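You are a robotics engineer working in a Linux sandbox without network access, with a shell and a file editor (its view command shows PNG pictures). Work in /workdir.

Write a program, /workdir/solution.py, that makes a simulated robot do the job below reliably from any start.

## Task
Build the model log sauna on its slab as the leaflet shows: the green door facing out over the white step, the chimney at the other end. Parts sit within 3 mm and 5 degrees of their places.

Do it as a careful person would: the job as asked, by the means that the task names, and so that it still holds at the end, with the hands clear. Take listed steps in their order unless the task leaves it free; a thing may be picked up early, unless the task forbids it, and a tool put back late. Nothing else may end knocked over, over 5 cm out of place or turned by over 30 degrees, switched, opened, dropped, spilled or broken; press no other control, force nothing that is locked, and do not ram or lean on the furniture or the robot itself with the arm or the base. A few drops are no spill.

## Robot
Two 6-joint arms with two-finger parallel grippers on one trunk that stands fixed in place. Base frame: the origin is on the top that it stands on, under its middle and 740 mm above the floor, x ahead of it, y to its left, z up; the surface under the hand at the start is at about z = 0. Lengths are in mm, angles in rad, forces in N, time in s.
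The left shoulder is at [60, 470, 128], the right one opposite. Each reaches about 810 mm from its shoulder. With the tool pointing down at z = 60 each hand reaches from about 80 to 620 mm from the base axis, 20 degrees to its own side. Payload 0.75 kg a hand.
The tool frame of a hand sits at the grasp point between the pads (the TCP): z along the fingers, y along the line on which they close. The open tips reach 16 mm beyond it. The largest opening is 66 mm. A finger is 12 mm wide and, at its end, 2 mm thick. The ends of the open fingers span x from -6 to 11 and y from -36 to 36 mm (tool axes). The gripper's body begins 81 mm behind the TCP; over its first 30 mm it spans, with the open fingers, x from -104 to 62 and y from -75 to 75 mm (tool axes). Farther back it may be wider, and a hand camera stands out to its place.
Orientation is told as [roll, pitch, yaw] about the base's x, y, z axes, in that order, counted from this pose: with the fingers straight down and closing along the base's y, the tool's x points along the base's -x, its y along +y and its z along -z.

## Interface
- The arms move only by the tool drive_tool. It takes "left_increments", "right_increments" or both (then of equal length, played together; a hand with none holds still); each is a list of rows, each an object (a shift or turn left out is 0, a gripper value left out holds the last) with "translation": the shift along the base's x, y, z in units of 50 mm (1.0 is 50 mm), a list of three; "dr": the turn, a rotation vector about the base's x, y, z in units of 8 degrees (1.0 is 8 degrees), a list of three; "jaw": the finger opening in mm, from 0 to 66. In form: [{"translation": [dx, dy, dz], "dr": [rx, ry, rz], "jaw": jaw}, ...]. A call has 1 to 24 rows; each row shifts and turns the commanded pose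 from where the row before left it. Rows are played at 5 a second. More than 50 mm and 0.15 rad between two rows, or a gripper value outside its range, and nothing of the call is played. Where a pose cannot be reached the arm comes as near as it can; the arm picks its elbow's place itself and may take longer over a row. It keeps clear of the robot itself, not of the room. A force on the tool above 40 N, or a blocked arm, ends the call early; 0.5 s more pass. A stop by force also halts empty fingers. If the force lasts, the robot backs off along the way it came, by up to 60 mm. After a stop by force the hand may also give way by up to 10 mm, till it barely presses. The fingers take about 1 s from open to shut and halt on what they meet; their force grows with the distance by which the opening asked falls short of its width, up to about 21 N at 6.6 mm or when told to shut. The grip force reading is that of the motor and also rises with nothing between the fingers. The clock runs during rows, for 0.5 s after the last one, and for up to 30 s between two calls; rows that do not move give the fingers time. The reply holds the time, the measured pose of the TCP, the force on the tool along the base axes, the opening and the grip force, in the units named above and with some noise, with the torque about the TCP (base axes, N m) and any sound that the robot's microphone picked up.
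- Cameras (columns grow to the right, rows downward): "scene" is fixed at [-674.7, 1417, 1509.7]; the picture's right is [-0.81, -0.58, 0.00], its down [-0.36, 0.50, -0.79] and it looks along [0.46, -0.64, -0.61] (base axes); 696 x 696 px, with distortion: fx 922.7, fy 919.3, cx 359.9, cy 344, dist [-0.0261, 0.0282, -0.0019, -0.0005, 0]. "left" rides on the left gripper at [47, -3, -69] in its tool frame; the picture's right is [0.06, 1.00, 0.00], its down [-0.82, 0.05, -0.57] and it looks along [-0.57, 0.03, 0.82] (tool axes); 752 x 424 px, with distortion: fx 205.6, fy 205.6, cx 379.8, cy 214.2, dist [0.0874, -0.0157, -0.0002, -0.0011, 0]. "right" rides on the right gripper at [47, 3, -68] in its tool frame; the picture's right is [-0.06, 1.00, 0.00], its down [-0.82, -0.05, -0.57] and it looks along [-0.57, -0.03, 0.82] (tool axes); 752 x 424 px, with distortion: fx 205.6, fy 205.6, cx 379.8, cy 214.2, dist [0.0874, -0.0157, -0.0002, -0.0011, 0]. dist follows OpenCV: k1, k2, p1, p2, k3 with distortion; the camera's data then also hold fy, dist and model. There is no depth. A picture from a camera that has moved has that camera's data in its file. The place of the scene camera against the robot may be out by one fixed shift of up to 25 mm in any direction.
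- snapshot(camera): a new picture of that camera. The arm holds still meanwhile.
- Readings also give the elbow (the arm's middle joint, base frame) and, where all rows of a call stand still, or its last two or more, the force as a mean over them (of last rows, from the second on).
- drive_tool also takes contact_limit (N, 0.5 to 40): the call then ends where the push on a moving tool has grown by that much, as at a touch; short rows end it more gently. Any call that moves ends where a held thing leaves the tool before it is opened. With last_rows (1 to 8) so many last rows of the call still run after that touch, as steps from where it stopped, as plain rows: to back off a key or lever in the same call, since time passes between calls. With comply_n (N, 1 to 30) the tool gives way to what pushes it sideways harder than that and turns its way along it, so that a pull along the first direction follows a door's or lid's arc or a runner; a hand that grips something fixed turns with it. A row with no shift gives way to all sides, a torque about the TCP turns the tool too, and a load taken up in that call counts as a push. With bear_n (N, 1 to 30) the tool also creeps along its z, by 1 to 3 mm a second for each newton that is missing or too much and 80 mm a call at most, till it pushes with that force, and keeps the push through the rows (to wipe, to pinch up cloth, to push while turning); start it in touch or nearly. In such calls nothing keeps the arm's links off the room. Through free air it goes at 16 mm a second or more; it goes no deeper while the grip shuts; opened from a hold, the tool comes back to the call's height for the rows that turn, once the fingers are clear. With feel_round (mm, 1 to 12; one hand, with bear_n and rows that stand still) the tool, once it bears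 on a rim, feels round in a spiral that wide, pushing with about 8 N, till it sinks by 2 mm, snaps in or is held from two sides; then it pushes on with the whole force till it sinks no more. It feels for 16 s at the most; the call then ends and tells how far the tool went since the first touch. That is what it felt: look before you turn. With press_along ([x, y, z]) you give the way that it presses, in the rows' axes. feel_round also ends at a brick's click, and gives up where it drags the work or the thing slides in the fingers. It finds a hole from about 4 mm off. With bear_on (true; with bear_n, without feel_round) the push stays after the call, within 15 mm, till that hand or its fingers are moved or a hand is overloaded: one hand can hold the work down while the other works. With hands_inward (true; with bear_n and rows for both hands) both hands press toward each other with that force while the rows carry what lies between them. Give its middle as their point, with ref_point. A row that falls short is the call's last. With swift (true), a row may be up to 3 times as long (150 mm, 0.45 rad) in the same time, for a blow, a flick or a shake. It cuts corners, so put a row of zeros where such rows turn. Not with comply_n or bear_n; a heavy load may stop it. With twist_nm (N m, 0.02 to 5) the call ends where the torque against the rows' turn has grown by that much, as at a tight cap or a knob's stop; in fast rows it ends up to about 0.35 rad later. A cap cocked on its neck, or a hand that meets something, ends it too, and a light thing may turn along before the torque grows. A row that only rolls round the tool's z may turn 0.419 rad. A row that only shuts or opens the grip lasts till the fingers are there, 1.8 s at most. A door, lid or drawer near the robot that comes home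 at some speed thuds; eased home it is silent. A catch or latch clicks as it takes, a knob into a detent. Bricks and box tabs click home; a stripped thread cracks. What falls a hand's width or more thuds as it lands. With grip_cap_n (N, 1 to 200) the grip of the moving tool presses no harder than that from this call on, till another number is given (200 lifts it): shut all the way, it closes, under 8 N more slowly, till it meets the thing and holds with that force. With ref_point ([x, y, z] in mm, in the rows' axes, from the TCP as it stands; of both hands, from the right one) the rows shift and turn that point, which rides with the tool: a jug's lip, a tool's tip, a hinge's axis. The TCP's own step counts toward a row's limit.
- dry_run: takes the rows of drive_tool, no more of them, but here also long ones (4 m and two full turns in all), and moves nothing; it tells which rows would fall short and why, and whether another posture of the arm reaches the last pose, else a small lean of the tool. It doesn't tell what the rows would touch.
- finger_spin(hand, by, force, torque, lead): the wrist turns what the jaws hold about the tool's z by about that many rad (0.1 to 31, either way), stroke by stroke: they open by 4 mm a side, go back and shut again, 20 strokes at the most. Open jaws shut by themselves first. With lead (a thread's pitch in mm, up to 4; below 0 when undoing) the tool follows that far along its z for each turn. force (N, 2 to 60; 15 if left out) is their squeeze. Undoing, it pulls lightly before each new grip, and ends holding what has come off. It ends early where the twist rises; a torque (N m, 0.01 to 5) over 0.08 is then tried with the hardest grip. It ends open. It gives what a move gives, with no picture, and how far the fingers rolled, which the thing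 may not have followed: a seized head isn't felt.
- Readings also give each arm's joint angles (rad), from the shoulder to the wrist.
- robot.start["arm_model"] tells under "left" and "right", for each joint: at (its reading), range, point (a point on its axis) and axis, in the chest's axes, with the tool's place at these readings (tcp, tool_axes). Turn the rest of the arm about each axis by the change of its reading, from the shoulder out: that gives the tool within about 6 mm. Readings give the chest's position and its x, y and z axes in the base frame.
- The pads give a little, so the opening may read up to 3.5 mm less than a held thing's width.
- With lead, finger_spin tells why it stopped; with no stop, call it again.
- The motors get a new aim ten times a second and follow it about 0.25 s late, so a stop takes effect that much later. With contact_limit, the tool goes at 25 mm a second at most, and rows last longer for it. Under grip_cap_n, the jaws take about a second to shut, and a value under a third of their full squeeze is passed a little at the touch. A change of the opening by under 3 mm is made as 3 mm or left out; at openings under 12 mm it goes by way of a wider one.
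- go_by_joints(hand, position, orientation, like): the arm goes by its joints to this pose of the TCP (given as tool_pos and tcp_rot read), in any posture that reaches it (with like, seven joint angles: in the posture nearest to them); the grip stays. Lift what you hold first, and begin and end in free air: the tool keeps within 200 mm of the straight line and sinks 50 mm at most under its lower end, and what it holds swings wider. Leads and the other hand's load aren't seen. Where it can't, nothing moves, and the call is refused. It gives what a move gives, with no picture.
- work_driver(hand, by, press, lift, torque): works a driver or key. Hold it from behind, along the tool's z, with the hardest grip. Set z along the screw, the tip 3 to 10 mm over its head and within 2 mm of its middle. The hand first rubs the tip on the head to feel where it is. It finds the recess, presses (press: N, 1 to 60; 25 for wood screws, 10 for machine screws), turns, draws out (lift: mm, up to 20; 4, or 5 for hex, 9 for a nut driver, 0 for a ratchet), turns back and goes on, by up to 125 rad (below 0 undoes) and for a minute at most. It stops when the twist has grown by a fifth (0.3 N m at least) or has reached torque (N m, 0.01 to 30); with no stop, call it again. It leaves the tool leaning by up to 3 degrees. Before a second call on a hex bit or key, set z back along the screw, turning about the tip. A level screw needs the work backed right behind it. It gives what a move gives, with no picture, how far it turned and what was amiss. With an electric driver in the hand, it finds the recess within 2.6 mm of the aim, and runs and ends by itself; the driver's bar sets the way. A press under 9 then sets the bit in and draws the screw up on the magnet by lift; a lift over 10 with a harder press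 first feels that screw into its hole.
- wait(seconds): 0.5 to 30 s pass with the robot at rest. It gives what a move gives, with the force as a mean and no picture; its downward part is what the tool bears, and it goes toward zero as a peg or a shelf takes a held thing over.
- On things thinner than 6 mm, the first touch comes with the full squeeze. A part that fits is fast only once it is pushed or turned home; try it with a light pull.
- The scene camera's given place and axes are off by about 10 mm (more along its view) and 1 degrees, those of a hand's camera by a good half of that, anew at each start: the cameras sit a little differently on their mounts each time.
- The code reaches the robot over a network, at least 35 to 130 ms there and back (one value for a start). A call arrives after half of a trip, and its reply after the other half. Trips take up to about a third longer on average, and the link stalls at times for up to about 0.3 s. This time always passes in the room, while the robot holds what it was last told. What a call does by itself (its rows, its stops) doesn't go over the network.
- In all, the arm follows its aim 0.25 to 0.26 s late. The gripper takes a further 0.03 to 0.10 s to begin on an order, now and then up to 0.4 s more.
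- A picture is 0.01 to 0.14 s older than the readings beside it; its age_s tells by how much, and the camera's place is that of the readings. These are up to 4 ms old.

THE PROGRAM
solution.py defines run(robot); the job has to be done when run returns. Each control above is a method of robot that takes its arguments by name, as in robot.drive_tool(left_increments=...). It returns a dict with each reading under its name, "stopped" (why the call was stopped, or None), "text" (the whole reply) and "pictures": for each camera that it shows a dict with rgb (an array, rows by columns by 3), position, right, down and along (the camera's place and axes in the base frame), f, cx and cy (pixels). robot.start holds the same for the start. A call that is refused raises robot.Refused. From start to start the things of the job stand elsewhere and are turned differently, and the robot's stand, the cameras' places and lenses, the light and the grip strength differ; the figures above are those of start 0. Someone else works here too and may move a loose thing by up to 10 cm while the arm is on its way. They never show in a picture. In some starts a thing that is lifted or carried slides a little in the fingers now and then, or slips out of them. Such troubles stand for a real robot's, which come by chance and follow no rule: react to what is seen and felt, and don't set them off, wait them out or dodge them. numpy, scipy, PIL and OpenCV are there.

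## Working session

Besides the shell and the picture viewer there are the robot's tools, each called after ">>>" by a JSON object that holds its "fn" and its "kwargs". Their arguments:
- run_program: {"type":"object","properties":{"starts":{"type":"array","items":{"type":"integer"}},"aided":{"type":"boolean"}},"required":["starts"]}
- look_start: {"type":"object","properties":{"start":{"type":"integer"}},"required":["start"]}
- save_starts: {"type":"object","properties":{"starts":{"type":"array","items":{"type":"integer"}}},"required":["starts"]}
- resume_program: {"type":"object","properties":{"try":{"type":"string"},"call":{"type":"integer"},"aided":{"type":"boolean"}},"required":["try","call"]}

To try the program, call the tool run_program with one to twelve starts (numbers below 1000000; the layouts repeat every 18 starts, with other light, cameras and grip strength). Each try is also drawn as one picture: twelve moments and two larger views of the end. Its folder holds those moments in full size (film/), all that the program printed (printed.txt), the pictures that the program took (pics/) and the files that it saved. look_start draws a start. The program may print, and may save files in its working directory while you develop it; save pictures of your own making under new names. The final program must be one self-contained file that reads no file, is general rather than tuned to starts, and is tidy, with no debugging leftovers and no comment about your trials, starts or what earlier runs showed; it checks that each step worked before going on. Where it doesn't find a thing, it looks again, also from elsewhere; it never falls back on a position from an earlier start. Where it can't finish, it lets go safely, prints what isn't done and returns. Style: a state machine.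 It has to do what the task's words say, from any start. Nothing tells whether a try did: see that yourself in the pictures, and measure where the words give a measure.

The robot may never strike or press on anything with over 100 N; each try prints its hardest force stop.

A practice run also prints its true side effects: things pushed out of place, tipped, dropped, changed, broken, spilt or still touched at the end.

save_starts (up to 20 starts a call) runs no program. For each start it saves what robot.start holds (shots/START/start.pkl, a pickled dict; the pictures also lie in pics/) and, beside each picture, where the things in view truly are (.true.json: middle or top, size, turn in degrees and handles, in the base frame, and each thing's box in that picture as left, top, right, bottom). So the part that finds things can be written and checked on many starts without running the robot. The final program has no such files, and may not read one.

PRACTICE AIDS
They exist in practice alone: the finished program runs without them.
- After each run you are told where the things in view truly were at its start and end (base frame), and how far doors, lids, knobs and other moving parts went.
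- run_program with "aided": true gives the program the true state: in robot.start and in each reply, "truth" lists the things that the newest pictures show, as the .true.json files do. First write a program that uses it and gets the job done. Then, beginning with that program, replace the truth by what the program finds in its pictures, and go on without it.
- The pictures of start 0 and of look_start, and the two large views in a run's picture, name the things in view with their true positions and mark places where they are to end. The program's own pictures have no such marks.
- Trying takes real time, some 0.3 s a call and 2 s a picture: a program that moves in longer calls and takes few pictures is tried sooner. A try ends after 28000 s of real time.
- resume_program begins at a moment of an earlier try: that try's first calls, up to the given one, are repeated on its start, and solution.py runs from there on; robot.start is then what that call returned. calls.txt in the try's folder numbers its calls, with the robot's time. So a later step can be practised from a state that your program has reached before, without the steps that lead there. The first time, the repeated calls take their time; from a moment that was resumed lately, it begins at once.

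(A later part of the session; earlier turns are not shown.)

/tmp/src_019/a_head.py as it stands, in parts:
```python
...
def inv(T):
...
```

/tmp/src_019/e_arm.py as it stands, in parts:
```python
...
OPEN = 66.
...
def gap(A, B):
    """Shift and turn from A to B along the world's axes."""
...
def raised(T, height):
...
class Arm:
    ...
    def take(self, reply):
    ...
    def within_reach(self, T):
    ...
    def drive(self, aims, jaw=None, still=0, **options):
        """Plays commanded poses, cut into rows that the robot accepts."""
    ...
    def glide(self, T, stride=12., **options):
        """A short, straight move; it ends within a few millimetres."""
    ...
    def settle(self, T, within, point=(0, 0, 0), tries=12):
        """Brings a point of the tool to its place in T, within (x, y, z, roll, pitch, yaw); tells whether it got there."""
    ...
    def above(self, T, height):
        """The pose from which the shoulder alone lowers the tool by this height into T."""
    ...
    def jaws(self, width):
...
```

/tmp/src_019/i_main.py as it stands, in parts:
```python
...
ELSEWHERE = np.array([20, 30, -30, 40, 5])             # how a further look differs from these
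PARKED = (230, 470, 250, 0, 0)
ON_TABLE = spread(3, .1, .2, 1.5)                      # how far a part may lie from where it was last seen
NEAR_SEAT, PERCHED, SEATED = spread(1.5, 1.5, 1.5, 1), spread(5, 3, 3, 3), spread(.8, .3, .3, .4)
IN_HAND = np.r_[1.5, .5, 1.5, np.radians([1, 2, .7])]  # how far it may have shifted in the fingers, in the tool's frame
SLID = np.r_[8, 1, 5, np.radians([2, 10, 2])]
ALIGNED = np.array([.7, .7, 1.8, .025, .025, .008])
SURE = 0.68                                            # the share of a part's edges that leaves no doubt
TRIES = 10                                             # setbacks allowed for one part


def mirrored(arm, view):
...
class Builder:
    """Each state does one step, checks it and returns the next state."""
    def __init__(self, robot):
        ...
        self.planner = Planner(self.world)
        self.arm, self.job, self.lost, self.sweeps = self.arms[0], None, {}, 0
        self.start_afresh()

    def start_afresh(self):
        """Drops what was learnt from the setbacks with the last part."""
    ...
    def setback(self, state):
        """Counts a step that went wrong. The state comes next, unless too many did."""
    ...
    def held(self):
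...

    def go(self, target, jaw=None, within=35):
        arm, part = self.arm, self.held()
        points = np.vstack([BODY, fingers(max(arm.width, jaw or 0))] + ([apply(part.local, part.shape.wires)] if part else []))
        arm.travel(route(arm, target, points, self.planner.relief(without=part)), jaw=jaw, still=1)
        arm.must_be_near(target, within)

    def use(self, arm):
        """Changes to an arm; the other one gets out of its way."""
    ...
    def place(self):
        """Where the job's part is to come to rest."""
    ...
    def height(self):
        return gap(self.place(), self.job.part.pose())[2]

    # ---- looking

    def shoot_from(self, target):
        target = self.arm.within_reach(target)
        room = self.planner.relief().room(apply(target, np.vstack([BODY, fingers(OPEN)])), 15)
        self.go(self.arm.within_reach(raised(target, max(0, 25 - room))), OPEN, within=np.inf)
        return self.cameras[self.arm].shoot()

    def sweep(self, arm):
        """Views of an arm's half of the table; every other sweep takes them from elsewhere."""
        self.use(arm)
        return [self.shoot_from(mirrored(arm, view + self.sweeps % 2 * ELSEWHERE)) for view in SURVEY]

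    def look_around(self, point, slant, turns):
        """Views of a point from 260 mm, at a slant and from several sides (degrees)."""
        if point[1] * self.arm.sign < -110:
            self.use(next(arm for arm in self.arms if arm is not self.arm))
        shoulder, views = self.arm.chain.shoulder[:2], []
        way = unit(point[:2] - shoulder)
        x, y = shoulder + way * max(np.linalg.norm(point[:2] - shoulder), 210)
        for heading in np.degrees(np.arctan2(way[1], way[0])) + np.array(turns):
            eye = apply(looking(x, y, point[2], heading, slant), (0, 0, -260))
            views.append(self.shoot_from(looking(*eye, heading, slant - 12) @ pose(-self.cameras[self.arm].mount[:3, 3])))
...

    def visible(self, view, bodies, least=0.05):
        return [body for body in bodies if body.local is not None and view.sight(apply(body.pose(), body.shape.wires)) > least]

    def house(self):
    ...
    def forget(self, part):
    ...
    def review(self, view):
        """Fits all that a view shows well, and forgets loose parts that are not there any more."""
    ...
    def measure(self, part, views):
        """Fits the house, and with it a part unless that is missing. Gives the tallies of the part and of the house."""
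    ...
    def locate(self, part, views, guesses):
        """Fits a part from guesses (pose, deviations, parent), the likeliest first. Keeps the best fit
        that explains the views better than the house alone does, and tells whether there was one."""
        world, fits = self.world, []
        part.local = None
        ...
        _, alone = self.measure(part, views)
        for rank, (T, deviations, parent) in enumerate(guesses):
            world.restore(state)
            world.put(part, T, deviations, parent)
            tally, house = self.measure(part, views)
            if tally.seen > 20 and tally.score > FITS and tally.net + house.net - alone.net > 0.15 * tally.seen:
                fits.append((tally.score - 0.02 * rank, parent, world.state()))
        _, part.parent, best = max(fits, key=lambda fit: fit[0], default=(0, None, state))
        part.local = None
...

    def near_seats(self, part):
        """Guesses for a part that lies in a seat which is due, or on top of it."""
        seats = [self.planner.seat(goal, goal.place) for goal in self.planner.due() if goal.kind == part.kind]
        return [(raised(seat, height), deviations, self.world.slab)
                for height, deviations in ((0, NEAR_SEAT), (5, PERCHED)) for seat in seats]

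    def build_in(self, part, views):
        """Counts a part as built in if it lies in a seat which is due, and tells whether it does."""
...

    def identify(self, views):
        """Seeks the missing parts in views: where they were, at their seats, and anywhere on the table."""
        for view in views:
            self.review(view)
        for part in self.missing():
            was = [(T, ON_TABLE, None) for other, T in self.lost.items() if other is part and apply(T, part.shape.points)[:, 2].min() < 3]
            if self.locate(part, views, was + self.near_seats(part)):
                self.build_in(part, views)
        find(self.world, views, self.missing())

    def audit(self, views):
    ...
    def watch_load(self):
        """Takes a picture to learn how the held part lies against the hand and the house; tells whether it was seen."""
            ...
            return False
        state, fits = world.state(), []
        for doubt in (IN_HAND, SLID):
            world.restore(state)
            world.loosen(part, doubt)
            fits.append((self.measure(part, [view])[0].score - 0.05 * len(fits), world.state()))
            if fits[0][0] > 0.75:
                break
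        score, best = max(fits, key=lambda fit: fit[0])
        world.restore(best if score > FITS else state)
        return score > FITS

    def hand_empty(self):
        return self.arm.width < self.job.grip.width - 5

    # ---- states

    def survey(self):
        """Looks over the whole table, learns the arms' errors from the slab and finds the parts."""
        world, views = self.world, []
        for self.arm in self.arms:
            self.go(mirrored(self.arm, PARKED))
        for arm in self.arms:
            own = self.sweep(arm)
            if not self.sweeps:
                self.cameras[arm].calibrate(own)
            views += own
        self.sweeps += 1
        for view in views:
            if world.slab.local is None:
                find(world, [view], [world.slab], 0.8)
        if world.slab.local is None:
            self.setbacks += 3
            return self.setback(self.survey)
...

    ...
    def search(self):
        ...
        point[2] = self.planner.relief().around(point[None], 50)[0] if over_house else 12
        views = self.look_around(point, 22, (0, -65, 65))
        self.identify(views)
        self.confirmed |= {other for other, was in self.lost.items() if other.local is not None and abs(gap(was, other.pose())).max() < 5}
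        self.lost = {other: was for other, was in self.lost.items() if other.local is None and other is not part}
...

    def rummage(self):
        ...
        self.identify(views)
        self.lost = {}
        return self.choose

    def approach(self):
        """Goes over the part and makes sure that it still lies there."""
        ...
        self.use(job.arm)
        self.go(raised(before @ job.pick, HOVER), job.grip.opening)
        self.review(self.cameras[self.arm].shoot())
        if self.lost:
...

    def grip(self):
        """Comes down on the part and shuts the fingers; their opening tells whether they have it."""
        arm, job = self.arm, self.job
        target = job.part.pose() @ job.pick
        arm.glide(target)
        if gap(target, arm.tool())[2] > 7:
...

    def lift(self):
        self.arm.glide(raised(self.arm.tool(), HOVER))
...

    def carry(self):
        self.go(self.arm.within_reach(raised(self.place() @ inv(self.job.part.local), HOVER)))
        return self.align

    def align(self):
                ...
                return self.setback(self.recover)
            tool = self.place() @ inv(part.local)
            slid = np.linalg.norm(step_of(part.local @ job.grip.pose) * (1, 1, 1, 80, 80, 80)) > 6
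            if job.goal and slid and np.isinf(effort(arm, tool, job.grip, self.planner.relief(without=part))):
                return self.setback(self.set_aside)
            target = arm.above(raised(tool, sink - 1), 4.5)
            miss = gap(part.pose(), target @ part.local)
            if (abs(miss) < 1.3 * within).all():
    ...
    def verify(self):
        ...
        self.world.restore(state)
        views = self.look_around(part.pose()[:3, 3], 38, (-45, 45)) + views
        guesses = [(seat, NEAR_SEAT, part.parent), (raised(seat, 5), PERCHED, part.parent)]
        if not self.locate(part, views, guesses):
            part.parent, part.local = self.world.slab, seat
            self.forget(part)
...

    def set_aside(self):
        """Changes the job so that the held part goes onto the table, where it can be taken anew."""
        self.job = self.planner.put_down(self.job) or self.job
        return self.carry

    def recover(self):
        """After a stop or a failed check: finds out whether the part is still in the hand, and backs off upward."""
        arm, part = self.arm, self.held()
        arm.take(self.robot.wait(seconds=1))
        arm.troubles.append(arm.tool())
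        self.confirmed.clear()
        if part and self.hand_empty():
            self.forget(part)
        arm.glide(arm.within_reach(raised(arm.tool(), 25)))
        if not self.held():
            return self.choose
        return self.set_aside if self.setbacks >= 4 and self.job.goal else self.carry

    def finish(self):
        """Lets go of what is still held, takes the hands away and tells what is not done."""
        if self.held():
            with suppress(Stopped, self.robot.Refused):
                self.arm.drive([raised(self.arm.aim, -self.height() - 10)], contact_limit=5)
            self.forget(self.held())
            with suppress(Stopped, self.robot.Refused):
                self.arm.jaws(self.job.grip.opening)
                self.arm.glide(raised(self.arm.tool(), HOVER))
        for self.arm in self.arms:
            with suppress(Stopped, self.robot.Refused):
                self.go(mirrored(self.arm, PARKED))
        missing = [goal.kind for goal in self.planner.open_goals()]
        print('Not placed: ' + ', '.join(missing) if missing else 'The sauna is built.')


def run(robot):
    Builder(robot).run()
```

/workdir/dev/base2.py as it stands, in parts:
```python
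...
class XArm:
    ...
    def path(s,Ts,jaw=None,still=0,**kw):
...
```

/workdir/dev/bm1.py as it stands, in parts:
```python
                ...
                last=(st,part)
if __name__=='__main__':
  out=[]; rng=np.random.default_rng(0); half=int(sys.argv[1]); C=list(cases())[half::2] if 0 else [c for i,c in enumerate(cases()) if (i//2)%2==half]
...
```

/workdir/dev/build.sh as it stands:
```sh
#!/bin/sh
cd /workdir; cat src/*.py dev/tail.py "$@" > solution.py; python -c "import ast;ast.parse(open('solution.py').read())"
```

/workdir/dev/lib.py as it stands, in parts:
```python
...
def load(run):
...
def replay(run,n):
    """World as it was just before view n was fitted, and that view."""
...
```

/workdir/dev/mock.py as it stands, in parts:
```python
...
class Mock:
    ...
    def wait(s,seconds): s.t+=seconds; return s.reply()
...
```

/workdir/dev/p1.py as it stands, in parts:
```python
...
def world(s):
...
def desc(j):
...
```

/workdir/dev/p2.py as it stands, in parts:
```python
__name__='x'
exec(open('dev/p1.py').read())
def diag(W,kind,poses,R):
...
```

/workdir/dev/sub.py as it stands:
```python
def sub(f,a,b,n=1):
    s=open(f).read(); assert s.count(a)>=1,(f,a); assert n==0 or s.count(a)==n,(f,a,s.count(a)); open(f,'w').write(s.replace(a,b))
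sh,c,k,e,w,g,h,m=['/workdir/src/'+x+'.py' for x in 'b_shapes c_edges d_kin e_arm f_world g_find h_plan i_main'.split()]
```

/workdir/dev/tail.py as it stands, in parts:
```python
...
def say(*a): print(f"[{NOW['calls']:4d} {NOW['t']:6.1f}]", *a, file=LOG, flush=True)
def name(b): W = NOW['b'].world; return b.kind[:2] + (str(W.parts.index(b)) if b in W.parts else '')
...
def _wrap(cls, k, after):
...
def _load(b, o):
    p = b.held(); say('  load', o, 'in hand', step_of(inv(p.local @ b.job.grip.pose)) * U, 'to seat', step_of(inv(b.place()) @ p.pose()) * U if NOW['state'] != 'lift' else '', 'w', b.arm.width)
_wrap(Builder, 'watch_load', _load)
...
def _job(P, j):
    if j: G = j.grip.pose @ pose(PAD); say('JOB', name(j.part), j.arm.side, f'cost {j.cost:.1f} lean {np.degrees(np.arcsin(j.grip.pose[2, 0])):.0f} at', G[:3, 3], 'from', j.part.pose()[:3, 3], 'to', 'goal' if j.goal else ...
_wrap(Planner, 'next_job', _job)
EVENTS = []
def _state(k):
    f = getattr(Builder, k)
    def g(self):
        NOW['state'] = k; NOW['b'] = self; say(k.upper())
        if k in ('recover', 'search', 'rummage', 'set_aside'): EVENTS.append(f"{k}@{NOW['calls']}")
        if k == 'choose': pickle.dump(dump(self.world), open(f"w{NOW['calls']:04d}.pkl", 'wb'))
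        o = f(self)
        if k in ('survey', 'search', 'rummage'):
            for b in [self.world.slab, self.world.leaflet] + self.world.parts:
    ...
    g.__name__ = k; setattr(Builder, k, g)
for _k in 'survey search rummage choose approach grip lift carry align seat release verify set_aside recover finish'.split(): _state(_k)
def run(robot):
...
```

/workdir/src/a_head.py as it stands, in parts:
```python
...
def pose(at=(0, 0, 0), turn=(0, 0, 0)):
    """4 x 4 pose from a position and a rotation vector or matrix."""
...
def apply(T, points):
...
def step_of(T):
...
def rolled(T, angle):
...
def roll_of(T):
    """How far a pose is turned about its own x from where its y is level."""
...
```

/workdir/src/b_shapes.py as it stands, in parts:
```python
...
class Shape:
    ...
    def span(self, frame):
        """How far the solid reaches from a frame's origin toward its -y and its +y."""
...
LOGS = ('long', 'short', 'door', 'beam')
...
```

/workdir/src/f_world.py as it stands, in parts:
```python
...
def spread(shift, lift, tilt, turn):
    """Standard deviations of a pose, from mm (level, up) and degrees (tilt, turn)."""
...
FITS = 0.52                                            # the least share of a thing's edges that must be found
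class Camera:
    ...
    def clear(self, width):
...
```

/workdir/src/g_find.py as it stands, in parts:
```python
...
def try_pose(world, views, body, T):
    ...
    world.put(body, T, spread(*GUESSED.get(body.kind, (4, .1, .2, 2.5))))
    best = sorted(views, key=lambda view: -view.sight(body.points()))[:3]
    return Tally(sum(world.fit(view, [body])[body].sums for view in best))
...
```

```bash
cd /workdir && cat > /tmp/ed2.py <<'EOF'
exec(open('dev/sub.py').read())
sub(m,'''PARKED = (230, 470, 250, 0, 0)
''','''PARKED = (230, 470, 250, 0, 0)
SIDE_LOOKS, ALL_ROUND = [(38, -45), (38, 45)], [(35, -70), (35, 0), (35, 70), (5, 0)]     # slants and headings of near looks, degrees
BACKED_OFF = pose((0, 0, -55))
''')
sub(m,'''SLID = np.r_[8, 1, 5, np.radians([2, 10, 2])]
''','''SLID = np.r_[8, 1, 5, np.radians([2, 10, 2])]
ANYHOW, HELD_OUT = np.r_[6, 4, 4, np.radians([15, 6, 6])], spread(5, 5, 3, 3)
''')
sub(m,'''TRIES = 10                                             # setbacks allowed for one part

''','''TRIES = 12                                             # setbacks allowed for one part
Guess = namedtuple('Guess', 'pose deviations parent handicap')

''')
sub(m,'''        self.arm, self.job, self.lost, self.sweeps = self.arms[0], None, {}, 0
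''','''        self.arm, self.job, self.meeting, self.lost, self.leads, self.sweeps = self.arms[0], None, None, {}, [], 0
''')
sub(m,'''    def go(self, target, jaw=None, within=35):
        arm, part = self.arm, self.held()
        points = np.vstack([BODY, fingers(max(arm.width, jaw or 0))] + ([apply(part.local, part.shape.wires)] if part else []))
''','''    def other(self):
        return next(arm for arm in self.arms if arm is not self.arm)

    def other_holds(self):
        return any(part.parent is self.other() for part in self.world.parts)

    def beside(self, T):
        """A pose moved toward the arm's own side."""
        return pose((0, 90 * self.arm.sign, 0)) @ T

    def go(self, target, jaw=None, within=35):
        arm, part = self.arm, self.held()
        points = np.vstack([hand(max(arm.width, jaw or 0))] + ([apply(part.local, part.shape.wires)] if part else []))
''')
sub(m,'''        return gap(self.place(), self.job.part.pose())[2]

''','''        return gap(self.place(), self.job.part.pose())[2]

    def seize(self, stance, pick, grip, back):
        """Comes in on the job's part against a direction and shuts the fingers; their opening tells whether they have it."""
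        arm, part, target = self.arm, self.job.part, stance @ pick
        near = pose(28 * back) @ target
        arm.glide(near)
        arm.settle(near, np.array([3, 3, 4, .05, .05, .05]), PAD, tries=2)
        arm.glide(target)
        if gap(target, arm.tool())[:3] @ back > 7:
            return False
        arm.settle(target, np.array([1.5, 1.5, 1.5, .03, .03, .03]), PAD, tries=4)
        arm.jaws(0)
        if abs(arm.width - grip.width) > 5:
            return False
        slip = (inv(grip.frame) @ inv(stance) @ arm.tool() @ pose(PAD))[:3, 3] * (1, 0, 1)
        quarters = round(roll_of(inv(stance) @ part.pose()) / (np.pi / 2))
        self.world.put(part, rolled(inv(pose(grip.frame[:3, :3] @ slip) @ grip.pose), quarters * np.pi / 2), np.zeros(6), arm)
        self.world.loosen(part, IN_HAND)
        return True

''')
sub(m,"apply(target, np.vstack([BODY, fingers(OPEN)]))","apply(target, hand(OPEN))")
sub(m,'''    def look_around(self, point, slant, turns):
        """Views of a point from 260 mm, at a slant and from several sides (degrees)."""
        if point[1] * self.arm.sign < -110:
            self.use(next(arm for arm in self.arms if arm is not self.arm))
''','''    def look_around(self, point, looks):
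        """Views of a point from 260 mm, at several slants and from several sides."""
        if point[1] * self.arm.sign < -110:
            self.use(self.other())
''')
sub(m,'''        for heading in np.degrees(np.arctan2(way[1], way[0])) + np.array(turns):
''','''        for slant, heading in np.add(looks, (0, np.degrees(np.arctan2(way[1], way[0])))):
''')
sub(m,"view.sight(apply(body.pose(), body.shape.wires))","view.sight(body.points())")
sub(m,'''        """Fits a part from guesses (pose, deviations, parent), the likeliest first. Keeps the best fit
        that explains the views better than the house alone does, and tells whether there was one."""
''','''        """Fits a part from guesses. Keeps the best fit that explains the views better than the house alone does, and tells whether there was one."""
''')
sub(m,'''        for rank, (T, deviations, parent) in enumerate(guesses):
''','''        for T, deviations, parent, handicap in guesses:
''')
sub(m,'''            if tally.seen > 20 and tally.score > FITS and tally.net + house.net - alone.net > 0.15 * tally.seen:
                fits.append((tally.score - 0.02 * rank, parent, world.state()))
''','''            apart = not any(clash(part.shape, part.pose(), other) for other in self.planner.loose() if other is not part)
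            if apart and tally.seen > 20 and tally.score - handicap > FITS and tally.net + house.net - alone.net > 0.15 * tally.seen:
                fits.append((tally.score - handicap, parent, world.state()))
''')
sub(m,'''    def near_seats(self, part):
        """Guesses for a part that lies in a seat which is due, or on top of it."""
        seats = [self.planner.seat(goal, goal.place) for goal in self.planner.due() if goal.kind == part.kind]
        return [(raised(seat, height), deviations, self.world.slab)
                for height, deviations in ((0, NEAR_SEAT), (5, PERCHED)) for seat in seats]
''','''    def near_seat(self, seat):
        """Guesses for a part that lies in a seat, or on top of it."""
        return [Guess(seat, NEAR_SEAT, self.world.slab, 0), Guess(raised(seat, 5), PERCHED, self.world.slab, 0.02)]
''')
sub(m,'''    def identify(self, views):
        """Seeks the missing parts in views: where they were, at their seats, and anywhere on the table."""
        for view in views:
            self.review(view)
        for part in self.missing():
            was = [(T, ON_TABLE, None) for other, T in self.lost.items() if other is part and apply(T, part.shape.points)[:, 2].min() < 3]
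            if self.locate(part, views, was + self.near_seats(part)):
                self.build_in(part, views)
        find(self.world, views, self.missing())
''','''    def identify(self, views, point=None):
        """Seeks the missing parts: upright on the table, where they were, at their seats and, around a point, lying in any way."""
        for view in views:
            self.review(view)
        missing = self.missing()
        find(self.world, views, missing)
        for part in self.missing() if point is None else missing:
            guesses = [Guess(T, ON_TABLE, None, 0) for T in (part.local, self.lost.get(part))
                       if T is not None and apply(T, part.shape.points)[:, 2].min() < 3]
            for goal in self.planner.due():
                guesses += self.near_seat(self.planner.seat(goal, goal.place)) * (goal.kind == part.kind)
            if point is not None:
                guesses += [Guess(T, ANYHOW, None, 0.06) for T in tumbled(views, part.kind, self.world.scene(without=part), point)]
            if self.locate(part, views, guesses):
                self.build_in(part, views)
''')
sub(m,'''        state, fits = world.state(), []
        for doubt in (IN_HAND, SLID):
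            world.restore(state)
            world.loosen(part, doubt)
            fits.append((self.measure(part, [view])[0].score - 0.05 * len(fits), world.state()))
            if fits[0][0] > 0.75:
                break
        score, best = max(fits, key=lambda fit: fit[0])
        world.restore(best if score > FITS else state)
        return score > FITS

    def hand_empty(self):
        return self.arm.width < self.job.grip.width - 5
''','''        state, fits = world.state(), []
        rolls = np.radians(ROLLS[part.kind] if part.kind in LOGS else [0])
        for doubt, roll, handicap in [(IN_HAND, None, 0), (SLID, None, 0.05)] + [(None, roll, 0.1) for roll in rolls]:
            world.restore(state)
            if roll is None:
                world.loosen(part, doubt)
            else:
                world.put(part, rolled(inv(self.job.grip.pose), roll), ANYHOW, self.arm)
            score = self.measure(part, [view])[0].score - handicap
            fits += [(score - self.width_misfit(part), world.state())] * int(score > FITS)
            if fits and fits[-1][0] > 0.75:
                break
        world.restore(max(fits, key=lambda fit: fit[0], default=(0, state))[1])
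        return bool(fits)

    def width_misfit(self, part):
        """How much the fingers' opening speaks against the pose of a held part."""
        width = max(sum(part.shape.span(inv(part.local) @ pose(PAD + (0, 0, z)))) for z in (-6, 0, 6))
        return 0.1 * np.clip(abs(width - PAD_GIVE - self.arm.width) - 1, 0, 2.5)

    def hand_empty(self):
        return self.arm.width < 5

    def misheld(self):
        """Whether the held part has no place yet, or lies in the hand so that it cannot be brought there."""
        job, local = self.job, self.job.part.local
        if job.place is None or (job.goal and abs(local[1, 2]) > 0.25):
            return True
        slid = np.linalg.norm(step_of(local @ job.grip.pose) * (1, 1, 1, 80, 80, 80)) > 6
        tool = raised(self.place(), 0 if job.goal else 4) @ inv(local)
        return slid and np.isinf(effort(self.arm, tool, job.grip, self.planner.relief(without=job.part)))
''')
sub(m,'''        views = self.look_around(point, 22, (0, -65, 65))
        self.identify(views)
''','''        views = self.look_around(point, ALL_ROUND)
        self.identify(views, point)
''')
sub(m,'''        self.lost = {}
        return self.choose

''','''        self.lost, self.leads = {}, clues(self.world, views, {part.kind for part in self.missing()})
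        self.leads.append(apply(self.world.slab.pose(), (0, 0, max(body.points()[:, 2].max() for body in self.house()))))
        return self.inspect

    def inspect(self):
        """Takes a near look at the next place where a missing part may lie."""
        if not (self.missing() and self.leads):
            return self.choose
        point = self.leads.pop(0)
        self.identify(self.look_around(point, ALL_ROUND), point)
        self.lost = {part: was for part, was in self.lost.items() if part.local is None}
        return self.inspect

''')
sub(m,'''        self.go(raised(before @ job.pick, HOVER), job.grip.opening)
''','''        self.go(raised(job.part.stance() @ job.pick, HOVER), job.grip.opening)
''')
s=open(m).read(); a=s.index('    def grip(self):'); b=s.index('    def lift(self):')
s=s[:a]+'''    def grip(self):
        job = self.job
        return self.lift if self.seize(job.part.stance(), job.pick, job.grip, np.array([0, 0, 1])) else self.setback(self.recover)

'''+s[b:]
open(m,'w').write(s)
sub(m,'''    def carry(self):
''','''    def carry(self):
        if self.misheld():
            return self.setback(self.set_aside)
''')
sub(m,'''            tool = self.place() @ inv(part.local)
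            slid = np.linalg.norm(step_of(part.local @ job.grip.pose) * (1, 1, 1, 80, 80, 80)) > 6
            if job.goal and slid and np.isinf(effort(arm, tool, job.grip, self.planner.relief(without=part))):
                return self.setback(self.set_aside)
            target = arm.above(raised(tool, sink - 1), 4.5)
''','''            if self.misheld():
                return self.setback(self.recover)
            target = arm.above(raised(self.place() @ inv(part.local), sink - 1), 4.5)
''')
sub(m,'''        views = self.look_around(part.pose()[:3, 3], 38, (-45, 45)) + views
        guesses = [(seat, NEAR_SEAT, part.parent), (raised(seat, 5), PERCHED, part.parent)]
        if not self.locate(part, views, guesses):
''','''        views = self.look_around(part.pose()[:3, 3], SIDE_LOOKS) + views
        if not self.locate(part, views, self.near_seat(seat)):
''')
s=open(m).read(); a=s.index('    def set_aside(self):'); b=s.index("        for self.arm in self.arms:\n            with suppress")
s=s[:a]+'''    def set_aside(self):
        """Changes the job so that the held part goes upright onto the table, where it can be taken anew."""
        job = self.planner.put_down(self.job)
        self.job = job or self.job
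        return self.carry if job else self.offer

    def offer(self):
        """Holds out a part that this hand cannot set down upright, for the other hand to take."""
        self.meeting = self.planner.meeting(self.job, self.other())
        if not self.meeting:
            return self.finish
        self.world.put(self.job.part, self.meeting.local, np.zeros(6), self.arm)
        self.world.loosen(self.job.part, IN_HAND)
        self.go(self.meeting.tool)
        self.watch_load()
        return self.setback(self.recover) if self.hand_empty() else self.take_over

    def take_over(self):
        """The other hand comes in from its side, looks at the part and grips it."""
        giver, part, grip = self.arm, self.job.part, self.meeting.grip
        self.arm, near = self.other(), part.pose() @ grip.pose @ BACKED_OFF
        self.go(self.beside(near), grip.opening)
        self.arm.glide(near)
        self.world.put(part, part.local, HELD_OUT, giver)
        strays = self.world.check(self.cameras[self.arm].shoot(), [part])
        if strays or not self.seize(part.pose(), grip.pose, grip, -near[:3, 2]):
            return self.setback(self.recover)
        self.job, self.arm = self.job._replace(arm=self.arm, grip=grip, goal=None, place=None), giver
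        return self.separate

    def separate(self):
        """Takes this hand away from the part that the other one holds."""
        arm = self.arm
        arm.jaws(min(arm.width + JAW_ROOM, OPEN))
        arm.glide(arm.tool() @ BACKED_OFF)
        arm.glide(self.beside(arm.tool()))
        self.use(self.other())
        return self.set_aside if self.watch_load() else self.setback(self.recover)

    def recover(self):
        """After a stop or a failed check: finds out whether the part is still in the hand, and backs off upward."""
        arm, part = self.arm, self.held()
        arm.take(self.robot.wait(seconds=1))
        arm.troubles.append(arm.tool())
        self.confirmed.clear()
        if self.other_holds():
            return self.separate
        if part and self.hand_empty():
            self.forget(part)
        if self.job and not part and arm.width < self.job.grip.opening - 4:
            arm.jaws(self.job.grip.opening)
        arm.glide(arm.within_reach(raised(arm.tool(), 25)))
        if not self.held():
            return self.choose
        return self.set_aside if self.setbacks >= 5 and self.job.goal else self.carry

    def finish(self):
        """Lets go of what is still held, takes the hands away and tells what is not done."""
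        if self.other_holds():
            with suppress(Stopped, self.robot.Refused):
                self.separate()
            self.arm = self.job.arm
        part = self.held()
        if part:
            with suppress(Stopped, self.robot.Refused):
                self.arm.drive([raised(self.arm.aim, -self.planner.relief(without=part).room(part.points(), 0) - 10)], contact_limit=5)
            self.forget(part)
            with suppress(Stopped, self.robot.Refused):
                self.arm.jaws(self.job.grip.opening)
                self.arm.glide(raised(self.arm.tool(), HOVER))
'''+s[b:]
open(m,'w').write(s)
t='dev/tail.py'
sub(t,"if NOW['state'] != 'lift' else ''","if NOW['state'] == 'align' else ''")
sub(t,"'to', 'goal' if j.goal else 'table', j.place[:3, 3])","'to', 'goal' if j.goal else 'table', None if j.place is None else j.place[:3, 3])")
sub(t,"if k in ('recover', 'search', 'rummage', 'set_aside')","if k in ('recover', 'search', 'rummage', 'set_aside', 'inspect', 'offer')")
sub(t,"if k in ('survey', 'search', 'rummage'):","if k in ('survey', 'search', 'rummage', 'inspect'):")
sub(t,"'survey search rummage choose","'survey search rummage inspect offer take_over separate choose")
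sub(t,"EVENTS = []\n","""def _meet(P, x, job, taker):
    if x: say('MEET', f'cost {x.cost:.1f}', (x.tool @ x.local)[:3, 3], 'giver z', x.tool[:3, 2] * 10, 'taker z', (x.tool @ x.local @ x.grip.pose)[:3, 2] * 10, 'at', x.grip.frame[:3, 3], 'lean', round(np.degrees(np.arcsin(x.grip.pose[2, 0]))))
_wrap(Planner, 'meeting', _meet)
_wrap(Builder, 'locate', lambda b, o, p, views, guesses: say('  LOCATE', name(p), len(guesses), o, '' if p.local is None else (p.pose()[:3, 3], 'z axis', p.pose()[:3, 2] * 10)))
EVENTS = []
""")
EOF
python /tmp/ed2.py && dev/build.sh && mkdir -p /tmp/imp && cd /tmp/imp && time python -c "import sys; sys.path.insert(0,'/workdir'); import solution"; cat /workdir/dev/bm2.py | head -30
```

```text
"""Seat hypotheses in recorded multi-view verify/search groups: true seats and empty ones."""
exec(open('dev/lib.py').read())
exec(open('src/i_main.py').read())
import re
def groups():
    for d in sorted(glob.glob('runs/016_*')+glob.glob('runs/014_*')):
        run=d[5:]; R=pickle.load(open(d+'/rec.pkl','rb')); i=0
        while i<len(R):
            j=i
            while j+1<len(R) and R[j+1]['state']==R[i]['state']: j+=1
            if R[i]['state'] in('verify','search') and j-i==2: yield run,R[i]['state'],list(range(i,j+1))
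            i=j+1
def builder(W):
    b=Builder.__new__(Builder); b.world=W; b.planner=Planner(W); b.trim=np.zeros(3); return b
def test(b,part,views,T,dev):
    W=b.world; old=part.parent,part.local; part.local=None; s=W.state()
    def net(ms):
        out=[]
        for v in views:
            t=W.fit(v,b.visible(v,[x for x in b.house() if x is not part])+ms); out.append((sum(2*x.sums[4,0]-x.sums[4,1] for x in t.values()),t.get(part)))
        return out
    h0=net([]); W.restore(s); W.put(part,T,dev,W.slab); h1=net([part]); res=part.local
    tal=Tally(sum(t.sums for _,t in h1)); part.local=None; W.restore(s); part.parent,part.local=old
    return f"{tal.score:.2f} seen {tal.seen:4.0f} gain {(sum(n for n,_ in h1)-sum(n for n,_ in h0))/max(tal.seen,1):5.2f} "+' '.join(f'{t.score:.2f}/{t.seen:.0f}' for _,t in h1)+f' off {np.abs(gap(T,res)[:3]).max():.1f}'
for i,(run,st,ns) in enumerate(groups()):
    if i%2!=int(sys.argv[1]): continue
    W,v=replay(run,ns[-1]); views=[W.view(k) for k in ns]; b=builder(W)
    if st=='verify':
        p=[p for p in W.parts if p.parent is W.slab and not p.goal]
        if len(p)!=1: continue
real	0m3.460s
user	0m3.457s
sys	0m0.140s
```

```bash
cd /workdir && python - <<'EOF'
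exec(open('dev/sub.py').read())
sub(m,'''            if self.misheld():
                return self.setback(self.recover)
''','''            if self.misheld():
                return self.setback(self.set_aside)
''')
EOF
cat > dev/id1.py <<'EOF'
"""identify() on recorded views: RUN first last"""
exec(open('dev/lib.py').read()); exec(open('src/i_main.py').read())
def builder(W):
    b=Builder.__new__(Builder); b.world=W; b.arms=W.arms; b.planner=Planner(W); b.lost={}; b.start_afresh(); return b
def show(p): return 'MISSING' if p.local is None else f"{apply(p.pose(),p.shape.middle)} x {p.pose()[:3,0]} z {p.pose()[:3,2]} roll {np.degrees(p.roll()):.0f} goal {bool(p.goal)}"
def spy(b):
    f=b.measure
    def g(part,views):
        T=None if part.local is None else part.pose(); o=f(part,views)
        if T is not None: print('   guess',apply(T,part.shape.middle),f'roll {np.degrees(roll_of(T)):.0f} -> {o[0].score:.2f}/{o[0].seen:.0f} net {o[0].net:.0f} house {o[1].net:.0f}',show(part))
        else: print('   alone',round(o[1].net))
        return o
    b.measure=g
if __name__=='__main__':
    run,a,z=sys.argv[1],int(sys.argv[2]),int(sys.argv[3]); W,v=replay(run,z); V=[W.view(k) for k in range(a,z+1)]; b=builder(W); spy(b)
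    if len(sys.argv)>5: b.forget(W.parts[int(sys.argv[5])]); b.lost={}
    miss=b.missing(); t=time.time(); pt=eval(sys.argv[4]); b.identify(V,None if pt is None else np.array(pt,float)); print(round(time.time()-t),'s')
    for p in miss: print(p.kind,show(p))
    if b.missing(): print(clues(W,V,{p.kind for p in b.missing()}))
EOF
export OMP_NUM_THREADS=1 OPENBLAS_NUM_THREADS=1; python dev/id1.py 019_start199 20 39 None; grep -n "SEARCH\|FORGET\|RUMMAGE" runs/016_start181/log.txt runs/019_start211/log.txt | head -30; dev/sl 019_start211 270 360 150 | grep -v "settle\|glide\|lower" | head -80
```

```text
11 s
short [ 149.32 -277.23   11.7 ] x [ 0.25  0.97 -0.  ] z [-0.  0.  1.] roll -0 goal False
runs/016_start181/log.txt:344:[ 317  542.6]   FORGET lo1 [305.3 101.3 115.2]
runs/016_start181/log.txt:347:[ 318  543.8] SEARCH
runs/016_start181/log.txt:454:[ 380  667.8]   FORGET ga10 [ 478.8 -471.4   -0.1]
runs/016_start181/log.txt:455:[ 380  667.8] SEARCH
runs/016_start181/log.txt:481:[ 393  695.5]   FORGET ga10 [ 478.4 -471.2   -0.1]
runs/016_start181/log.txt:482:[ 393  695.5] SEARCH
runs/016_start181/log.txt:508:[ 406  723.1]   FORGET ga10 [ 478.2 -471.1   -0.2]
runs/016_start181/log.txt:509:[ 406  723.1] SEARCH
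runs/016_start181/log.txt:535:[ 419  750.5]   FORGET ga10 [ 478.5 -471.3   -0.2]
runs/016_start181/log.txt:536:[ 419  750.5] SEARCH
runs/016_start181/log.txt:562:[ 432  778.2]   FORGET ga10 [ 478.5 -471.1   -0.2]
runs/016_start181/log.txt:563:[ 432  778.2] SEARCH
runs/016_start181/log.txt:589:[ 445  805.7]   FORGET ga10 [ 478.4 -471.1   -0.2]
runs/016_start181/log.txt:590:[ 445  805.7] SEARCH
runs/016_start181/log.txt:616:[ 458  833.1]   FORGET ga10 [ 478.3 -471.2   -0.2]
runs/016_start181/log.txt:617:[ 458  833.1] SEARCH
runs/016_start181/log.txt:643:[ 471  860.6]   FORGET ga10 [ 478.4 -471.3   -0.2]
runs/016_start181/log.txt:644:[ 471  860.6] SEARCH
runs/016_start181/log.txt:670:[ 484  888.0]   FORGET ga10 [ 478.4 -471.2   -0.2]
runs/016_start181/log.txt:671:[ 484  888.0] SEARCH
runs/016_start181/log.txt:697:[ 497  915.2]   FORGET ga10 [ 478.3 -471.1   -0.2]
runs/016_start181/log.txt:698:[ 497  915.2] SEARCH
runs/016_start181/log.txt:724:[ 510  942.3]   FORGET ga10 [ 478.4 -471.3   -0.2]
runs/016_start181/log.txt:725:[ 510  942.3] SEARCH
runs/019_start211/log.txt:408:[ 358  600.2]   FORGET sh8 [ 380.  -240.    11.7]
runs/019_start211/log.txt:410:[ 358  600.2] SEARCH
runs/019_start211/log.txt:487:[ 396  681.8]   FORGET sh8 [ 418.1 -280.9   12.4]
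runs/019_start211/log.txt:488:[ 396  681.8] SEARCH
runs/019_start211/log.txt:554:[ 430  745.4]   FORGET sh8 [ 420.  -280.    11.7]
runs/019_start211/log.txt:556:[ 430  745.4] SEARCH
[ 272  472.0]   fit v59 sl:0.89/114 lo0:1.00/71 lo2:0.57/2 lo4:0.94/42 lo5:0.00/0 do7:1.00/6 sh9:0.66/45 do6:0.98/101 view [ 0.1  0.  -0.  -0.   0.1  
[ 272  472.0]   load True in hand [-0.4 -0.1  0.6 -0.6 -0.8 -0.1] to seat [-0.4 -0.2  8.   0.5 -0.5 -0.1] w 21.3
[ 272  472.0] SEAT
[ 274  475.1] RELEASE
[ 275  476.5]   jaws 40 40.5
[ 276  477.9] VERIFY
[ 278  479.0]   fit v60 sl:0.98/103 lo0:1.00/60 lo2:0.90/35 lo4:0.94/60 lo5:0.00/0 do7:0.85/5 sh9:0.83/58 do6:0.91/106 view [-0.1 -0.  -0.2  0.1 -0.1 
[ 278  479.0]   seated True [-0.5 -0.1  1.1  0.5  0.6 -0.1]
[ 278  479.0]   fit v60 sl:0.97/103 lo0:1.00/61 lo2:0.92/35 lo4:0.94/58 lo5:0.00/0 do7:0.44/4 sh9:0.82/60 do6:0.85/106 view [-0.1 -0.  -0.1  0.  -0.1 
[ 278  479.0] CHOOSE
[ 278  479.0] JOB sh8 right cost 4.8 lean 22 at [55.   0.   0.5] from [ 395.4 -428.5   12. ] to table [ 340.  -320.    11.7]
[ 278  479.0] APPROACH
[ 279  494.4]   go left [230. 470. 250.] [ 1.6  0.6  6.1 -1.3 -0.5 -0.3]
[ 280  499.8]   go right [ 396.5 -489.3   58.7] [-7.8  2.5  8.4 -0.8  0.1  0.3]
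[ 282  500.9]   fit v61 sh8:1.00/104 ga11:0.92/105 view [-0. -0.  0.  0.  0. -0.]
[ 282  500.9] GRIP
[ 286  505.9]   jaws 0 20.2
[ 286  505.9] LIFT
[ 289  508.4]   fit v62 sh8:0.13/97 view [0. 0. 0. 0. 0. 0.]
[ 289  508.4]   fit v62 sh8:0.58/93 view [0. 0. 0. 0. 0. 0.]
[ 289  508.4]   load True in hand [-6.3 -0.3  4.1  1.6 12.1 -3.3] to seat  w 20.2
[ 289  508.4] CARRY
[ 290  514.9]   go right [ 396.5 -287.7   52.3] [-4.3 -1.2  8.4  0.6  0.6 -1.2]
[ 290  514.9] ALIGN
[ 292  515.9]   fit v63 sl:0.85/70 sh8:0.64/94 view [ 0.2  0.  -0.   0.   0.  -0. ]
[ 292  515.9]   fit v63 sl:0.88/70 sh8:0.78/92 view [ 0.2  0.  -0.   0.   0.  -0. ]
[ 292  515.9]   load True in hand [-10.5  -0.8   6.9   2.3   0.8  -5.7] to seat [-4.5  5.5 66.1  0.  11.5 -3.5] w 20.0
[ 295  519.2]   fit v64 sh8:0.74/91 view [0. 0. 0. 0. 0. 0.]
[ 295  519.2]   fit v64 sh8:0.73/93 view [0. 0. 0. 0. 0. 0.]
[ 295  519.2]   load True in hand [-11.   -0.8   7.6   2.5   0.1  -5.9] to seat [ 0.4  0.1 10.6  0.3  0.3  0.3] w 20.0
[ 295  519.2] SEAT
[ 297  521.7] RELEASE
[ 298  523.1]   jaws 38 37.4
[ 299  524.5] VERIFY
[ 301  525.6]   fit v65 sh8:0.54/109 ga11:0.99/136 view [ 0.  -0.1  0.1  0.   0.  -0. ]
[ 301  525.6] CHOOSE
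[ 301  525.6] JOB sh8 right cost 1.2 lean -7 at [0.  0.  0.5] from [ 343.  -313.8   12.2] to goal [ 0. 78. 66.]
[ 301  525.6] APPROACH
[ 302  530.3]   go right [ 344.7 -312.8   61. ] [-3.7  0.4  7.   0.6  0.9  0.4]
[ 304  531.3]   fit v66 sh8:0.59/113 view [ 0.  -0.  -0.1 -0.  -0.  -0. ]
[ 304  531.3] GRIP
[ 310  537.6]   jaws 0 22.4
[ 310  537.6] LIFT
[ 313  540.1]   fit v67 sl:0.83/85 sh8:0.47/114 view [-0.5  0.2 -0.2 -0.1 -0.   0.1]
[ 313  540.1]   fit v67 sl:0.83/85 sh8:0.46/111 view [-0.5  0.2 -0.2 -0.1 -0.   0.1]
[ 313  540.1]   load False in hand [-1.6  0.  -2.9  0.   0.   0. ] to seat  w 22.4
[ 313  540.1] RECOVER
[ 315  543.6] CARRY
[ 316  547.5]   go right [420.8 -74.  117.6] [-0.8 -4.7  9.1 -0.4  2.  -0.4]
[ 316  547.5] ALIGN
[ 318  548.6]   fit v68 sl:0.97/38 lo0:0.84/12 lo2:0.00/0 lo4:1.00/62 lo5:0.76/24 do6:0.96/76 do7:0.97/13 sh9:0.00/0 sh8:0.54/97 view [ 0.   0.   0.3 
[ 318  548.6]   fit v68 sl:0.97/38 lo0:0.91/10 lo2:0.00/0 lo4:1.00/60 lo5:0.76/24 do6:0.96/76 do7:0.99/13 sh9:0.00/0 sh8:0.61/99 view [ 0.   0.   0.3 
[ 318  548.6]   load True in hand [-3.4 -0.3  4.8 -0.1 -3.8 -0.8] to seat [-7.7  1.5 56.6  2.1  4.1 -1.2] w 22.4
[ 333  563.0]   fit v69 sl:0.83/32 lo0:0.50/3 lo2:0.00/0 lo4:0.47/72 lo5:0.73/20 do6:0.50/10 do7:0.92/15 sh9:0.00/0 sh8:0.43/94 view [-0.3  0.4 -0.  -
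[ 333  563.0]   fit v69 sl:0.85/32 lo0:0.50/3 lo2:0.00/0 lo4:0.54/72 lo5:0.73/20 do6:0.50/10 do7:0.81/15 sh9:0.00/0 sh8:0.44/95 view [-0.3  0.4 -0.  -
[ 333  563.0]   load False in hand [-3.4 -0.3  4.8 -0.1 -3.8 -0.8] to seat [ 0.1 -0.3 12.   0.4  0.2  0.3] w 22.2
[ 333  563.0] RECOVER
[ 335  567.6] CARRY
[ 336  569.3]   go right [420.8 -71.1 110.2] [-0.8 -1.7 -3.5 -1.   2.6  0.2]
[ 336  569.3] ALIGN
[ 338  570.4]   fit v70 sl:0.97/33 lo0:0.81/9 lo2:0.00/0 lo4:0.98/55 lo5:0.57/25 do6:0.94/58 do7:0.66/14 sh9:0.00/0 sh8:0.47/99 view [-0.7  0.1  0.3  
[ 338  570.4]   fit v70 sl:0.96/33 lo0:0.72/7 lo2:0.00/0 lo4:0.94/56 lo5:0.76/25 do6:0.94/58 do7:0.67/13 sh9:0.00/0 sh8:0.55/97 view [-0.7  0.1  0.3  
[ 338  570.4]   load False in hand [-3.4 -0.3  4.8 -0.1 -3.8 -0.8] to seat [-1.7  1.2 36.8  2.6  0.9  0.2] w 22.2
[ 338  570.4] RECOVER
[ 340  575.2] CARRY
[ 341  577.2]   go right [420.8 -71.1 110.2] [-0.8 -1.   1.4 -0.8  2.6 -0.1]
[ 341  577.2] ALIGN
[ 343  578.2]   fit v71 sl:0.97/35 lo0:0.90/13 lo2:0.00/0 lo4:0.98/48 lo5:0.64/27 do6:0.88/63 do7:0.79/13 sh9:0.00/0 sh8:0.43/105 view [-0.6  0.3  0.4
[ 343  578.2]   fit v71 sl:0.98/35 lo0:0.87/11 lo2:0.00/0 lo4:0.98/47 lo5:0.67/26 do6:0.99/60 do7:0.84/13 sh9:0.00/0 sh8:0.53/102 view [-0.6  0.3  0.4
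[ 343  578.2]   load False in hand [-3.4 -0.3  4.8 -0.1 -3.8 -0.8] to seat [-1.   1.1 41.6  2.6  0.7 -0.1] w 22.2
[ 343  578.2] RECOVER
[ 345  582.9] SET_ASIDE
[ 345  582.9] CARRY
[ 346  588.4]   go right [ 386.  -240.3   56.2] [-3.5  1.5  4.2  0.   0.6  0.5]
[ 346  588.4] ALIGN
[ 348  589.5]   fit v72 sl:0.47/54 lo2:0.49/44 lo4:0.49/22 sh8:0.45/112 view [ 0.   0.1 -0.1  0.   0.   0. ]
[ 348  589.5]   fit v72 sl:0.47/54 lo2:0.49/44 lo4:0.49/22 sh8:0.46/109 view [ 0.   0.1 -0.1  0.   0.   0. ]
[ 348  589.5]   load False in hand [-3.4 -0.3  4.8 -0.1 -3.8 -0.8] to seat [-3.6  1.3 44.2  0.   0.6  0.5] w 22.2
[ 352  593.7]   fit v73 lo2:0.11/34 sh8:0.48/110 view [ 0.  -0.2  0.2  0.  -0.  -0. ]
[ 352  593.7]   fit v73 lo2:0.11/34 sh8:0.38/112 view [ 0.  -0.2  0.2  0.  -0.  -0. ]
```

```bash
cd /workdir && export OMP_NUM_THREADS=1 OPENBLAS_NUM_THREADS=1; (python dev/id1.py 016_start181 68 70 "(305,101,50)" > /tmp/a.txt 2>&1 & python - <<'EOF' > /tmp/b.txt 2>&1
import pickle,glob
R=pickle.load(open('/workdir/runs/019_start211/rec.pkl','rb'))
print([(i,r['state']) for i,r in enumerate(R) if i>70])
EOF
wait); cat /tmp/a.txt /tmp/b.txt; sed -n 347,372p runs/016_start181/log.txt | cut -c1-160 | grep -v fit; python dev/mo.py 016_start181 v68,v69,v70 3 0.7
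```

```text
   alone 705
   guess [311.89 101.42  11.7 ] roll -0 -> 0.79/218 net 148 house 703 [311.89 101.69  11.7 ] x [ 0.97 -0.23 -0.  ] z [ 0. -0.  1.] roll 0 goal False
   guess [288.78  48.76  78.23] roll -0 -> 0.47/154 net -4 house 573 [289.6   49.17  77.2 ] x [ 0.95 -0.32  0.01] z [-0.01  0.    1.  ] roll 0 goal False
   guess [288.78  48.76  83.23] roll -0 -> 0.40/118 net -32 house 590 [290.69  50.79  78.15] x [ 0.95 -0.31  0.02] z [-0.02 -0.01  1.  ] roll 1 goal False
   guess [253.79 -55.53  78.3 ] roll -0 -> 0.20/95 net -52 house 617 [254.22 -55.52  78.04] x [ 0.95 -0.32 -0.  ] z [ 0. -0.  1.] roll -0 goal False
   guess [253.78 -55.52  83.3 ] roll -0 -> 0.14/105 net -72 house 612 [255.22 -54.83  84.12] x [ 0.95 -0.31  0.01] z [-0.01 -0.    1.  ] roll 0 goal False
   guess [310.52  97.05  11.73] roll 0 -> 0.69/223 net 111 house 681 [311.03  98.9   12.82] x [ 0.98 -0.21 -0.  ] z [-0.06 -0.29  0.95] roll 17 goal False
   guess [310.52  97.05  11.73] roll 90 -> 0.85/228 net 176 house 696 [311.32  99.89  12.41] x [ 0.97 -0.23 -0.01] z [-0.22 -0.94 -0.27] roll 106 goal False
   guess [310.52  97.05  11.73] roll 45 -> 0.92/230 net 203 house 698 [311.32  99.8   12.75] x [ 0.97 -0.23 -0.01] z [-0.15 -0.67  0.72] roll 44 goal False
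   guess [310.52  97.05  11.73] roll -45 -> 0.88/226 net 187 house 698 [311.3   99.86  12.88] x [ 0.97 -0.23 -0.01] z [0.18 0.78 0.6 ] roll -53 goal False
24 s
long [311.32  99.8   12.75] x [ 0.97 -0.23 -0.01] z [-0.15 -0.67  0.72] roll 44 goal False
[(71, 'align'), (72, 'align'), (73, 'align'), (74, 'verify'), (75, 'search'), (76, 'search'), (77, 'search'), (78, 'approach'), (79, 'lift'), (80, 'align'), (81, 'align'), (82, 'verify'), (83, 'approach'), (84, 'search'), (85, 'search'), (86, 'search'), (87, 'approach'), (88, 'lift'), (89, 'align'), (90, 'align'), (91, 'verify'), (92, 'search'), (93, 'search'), (94, 'search'), (95, 'approach'), (96, 'lift'), (97, 'align'), (98, 'align'), (99, 'align'), (100, 'align'), (101, 'align'), (102, 'align'), (103, 'align'), (104, 'verify'), (105, 'verify'), (106, 'verify')]
[ 318  543.8] SEARCH
[ 320  551.4]   go left [282.8 143.7 248.9] [ 1.  -3.4  7.4  2.8  0.7 -0.6]
[ 323  557.2]   go left [334.2 139.6 248.9] [-0.  -0.  10.9  1.5 -0.5  0.4]
[ 327  566.0]   go left [257.4  98.9 248.9] [ 2.9 -2.4  5.4  2.3  1.9  0.3]
[ 329  567.1]   seated True [ 0.6  0.7 -1.   0.1 -0.6  0.1]
```

View /workdir/v/a.png

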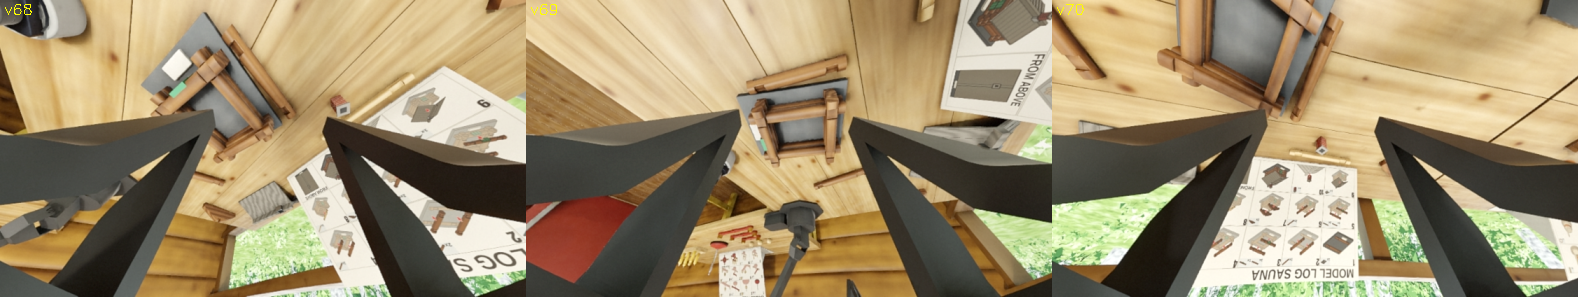

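```bash
cd /workdir && export OMP_NUM_THREADS=1 OPENBLAS_NUM_THREADS=1; cat > /tmp/t1.py <<'EOF'
__name__='x'
exec(open('dev/id1.py').read()); exec(open('dev/p1.py').read().split('\n',2)[2])
W,v=replay('016_start181',70); V=[W.view(k) for k in (68,69,70)]; b=builder(W); p=b.missing()[0]
b.identify(V,np.array([305,101,50.])); print(show(p)); print('in slab',(inv(W.slab.pose())@p.pose()).round(2))
t=time.time(); P=b.planner; print(P.astray(p),len(P.picks(p,P.relief(without=p))))
for hd in P.picks(p,P.relief(without=p))[:10]: print(round(hd.cost,1),hd.arm.side,hd.grip.frame[:3,3],np.degrees(np.arcsin(hd.grip.pose[2,0])).round())
j=P.next_job(); print(time.time()-t, j and j.part is p, j and (j.place is None or desc(j)))
EOF
(python /tmp/t1.py > /tmp/a.txt 2>&1 & python dev/id1.py 019_start211 75 77 "(380,-240,12)" > /tmp/b.txt 2>&1; wait); cat /tmp/a.txt /tmp/b.txt
```

```text
[311.32  99.8   12.75] x [ 0.97 -0.23 -0.01] z [-0.15 -0.67  0.72] roll 44 goal False
in slab [[  -0.09   -0.72    0.69 -110.8 ]
 [   1.     -0.06    0.07   12.65]
 [  -0.01    0.69    0.72   12.55]
 [   0.      0.      0.      1.  ]]
True 5
1.2 left [87.   0.   0.5] 7.0
1.5 left [87.   0.   0.5] -15.0
4.3 left [87.   0.   0.5] -22.0
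4.7 left [87.   0.   0.5] 22.0
18.1 left [87.   0.   0.5] -30.0
9.73147201538086 True lo*:l7.0(7,87)[380. 240.]
   alone 659
   guess [ 386.91 -242.04   11.69] roll -0 -> 0.77/219 net 139 house 663 [ 386.92 -241.86   11.69] x [ 1.  0. -0.] z [0. 0. 1.] roll -0 goal False
   guess [420.9  -77.06  65.77] roll -0 -> 0.17/107 net -62 house 537 [420.62 -77.44  65.34] x [ 0.05 -1.    0.  ] z [0. 0. 1.] roll -0 goal False
   guess [420.91 -77.06  70.77] roll -0 -> 0.24/121 net -54 house 534 [420.05 -77.64  72.63] x [ 0.03 -1.   -0.  ] z [ 0. -0.  1.] roll -0 goal False
   guess [ 385.45 -243.04   11.06] roll 0 -> 0.78/183 net 115 house 655 [ 387.05 -242.07   10.94] x [ 1.    0.01 -0.04] z [0.04 0.07 1.  ] roll -4 goal False
   guess [ 385.45 -243.04   11.06] roll 90 -> 0.79/233 net 150 house 665 [ 387.09 -243.71   10.1 ] x [ 1.  0. -0.] z [ 0.   -0.94  0.34] roll 70 goal False
   guess [ 385.45 -243.04   11.06] roll 45 -> 0.75/214 net 129 house 659 [ 387.15 -242.96   10.05] x [ 1.    0.02 -0.04] z [ 0.03 -0.87  0.49] roll 60 goal False
   guess [ 385.45 -243.04   11.06] roll -45 -> 0.72/231 net 118 house 660 [ 387.14 -243.45    9.92] x [ 1.    0.   -0.03] z [0.02 0.65 0.76] roll -41 goal False
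19 s
short [ 386.92 -241.86   11.69] x [ 1.  0. -0.] z [0. 0. 1.] roll -0 goal False
```

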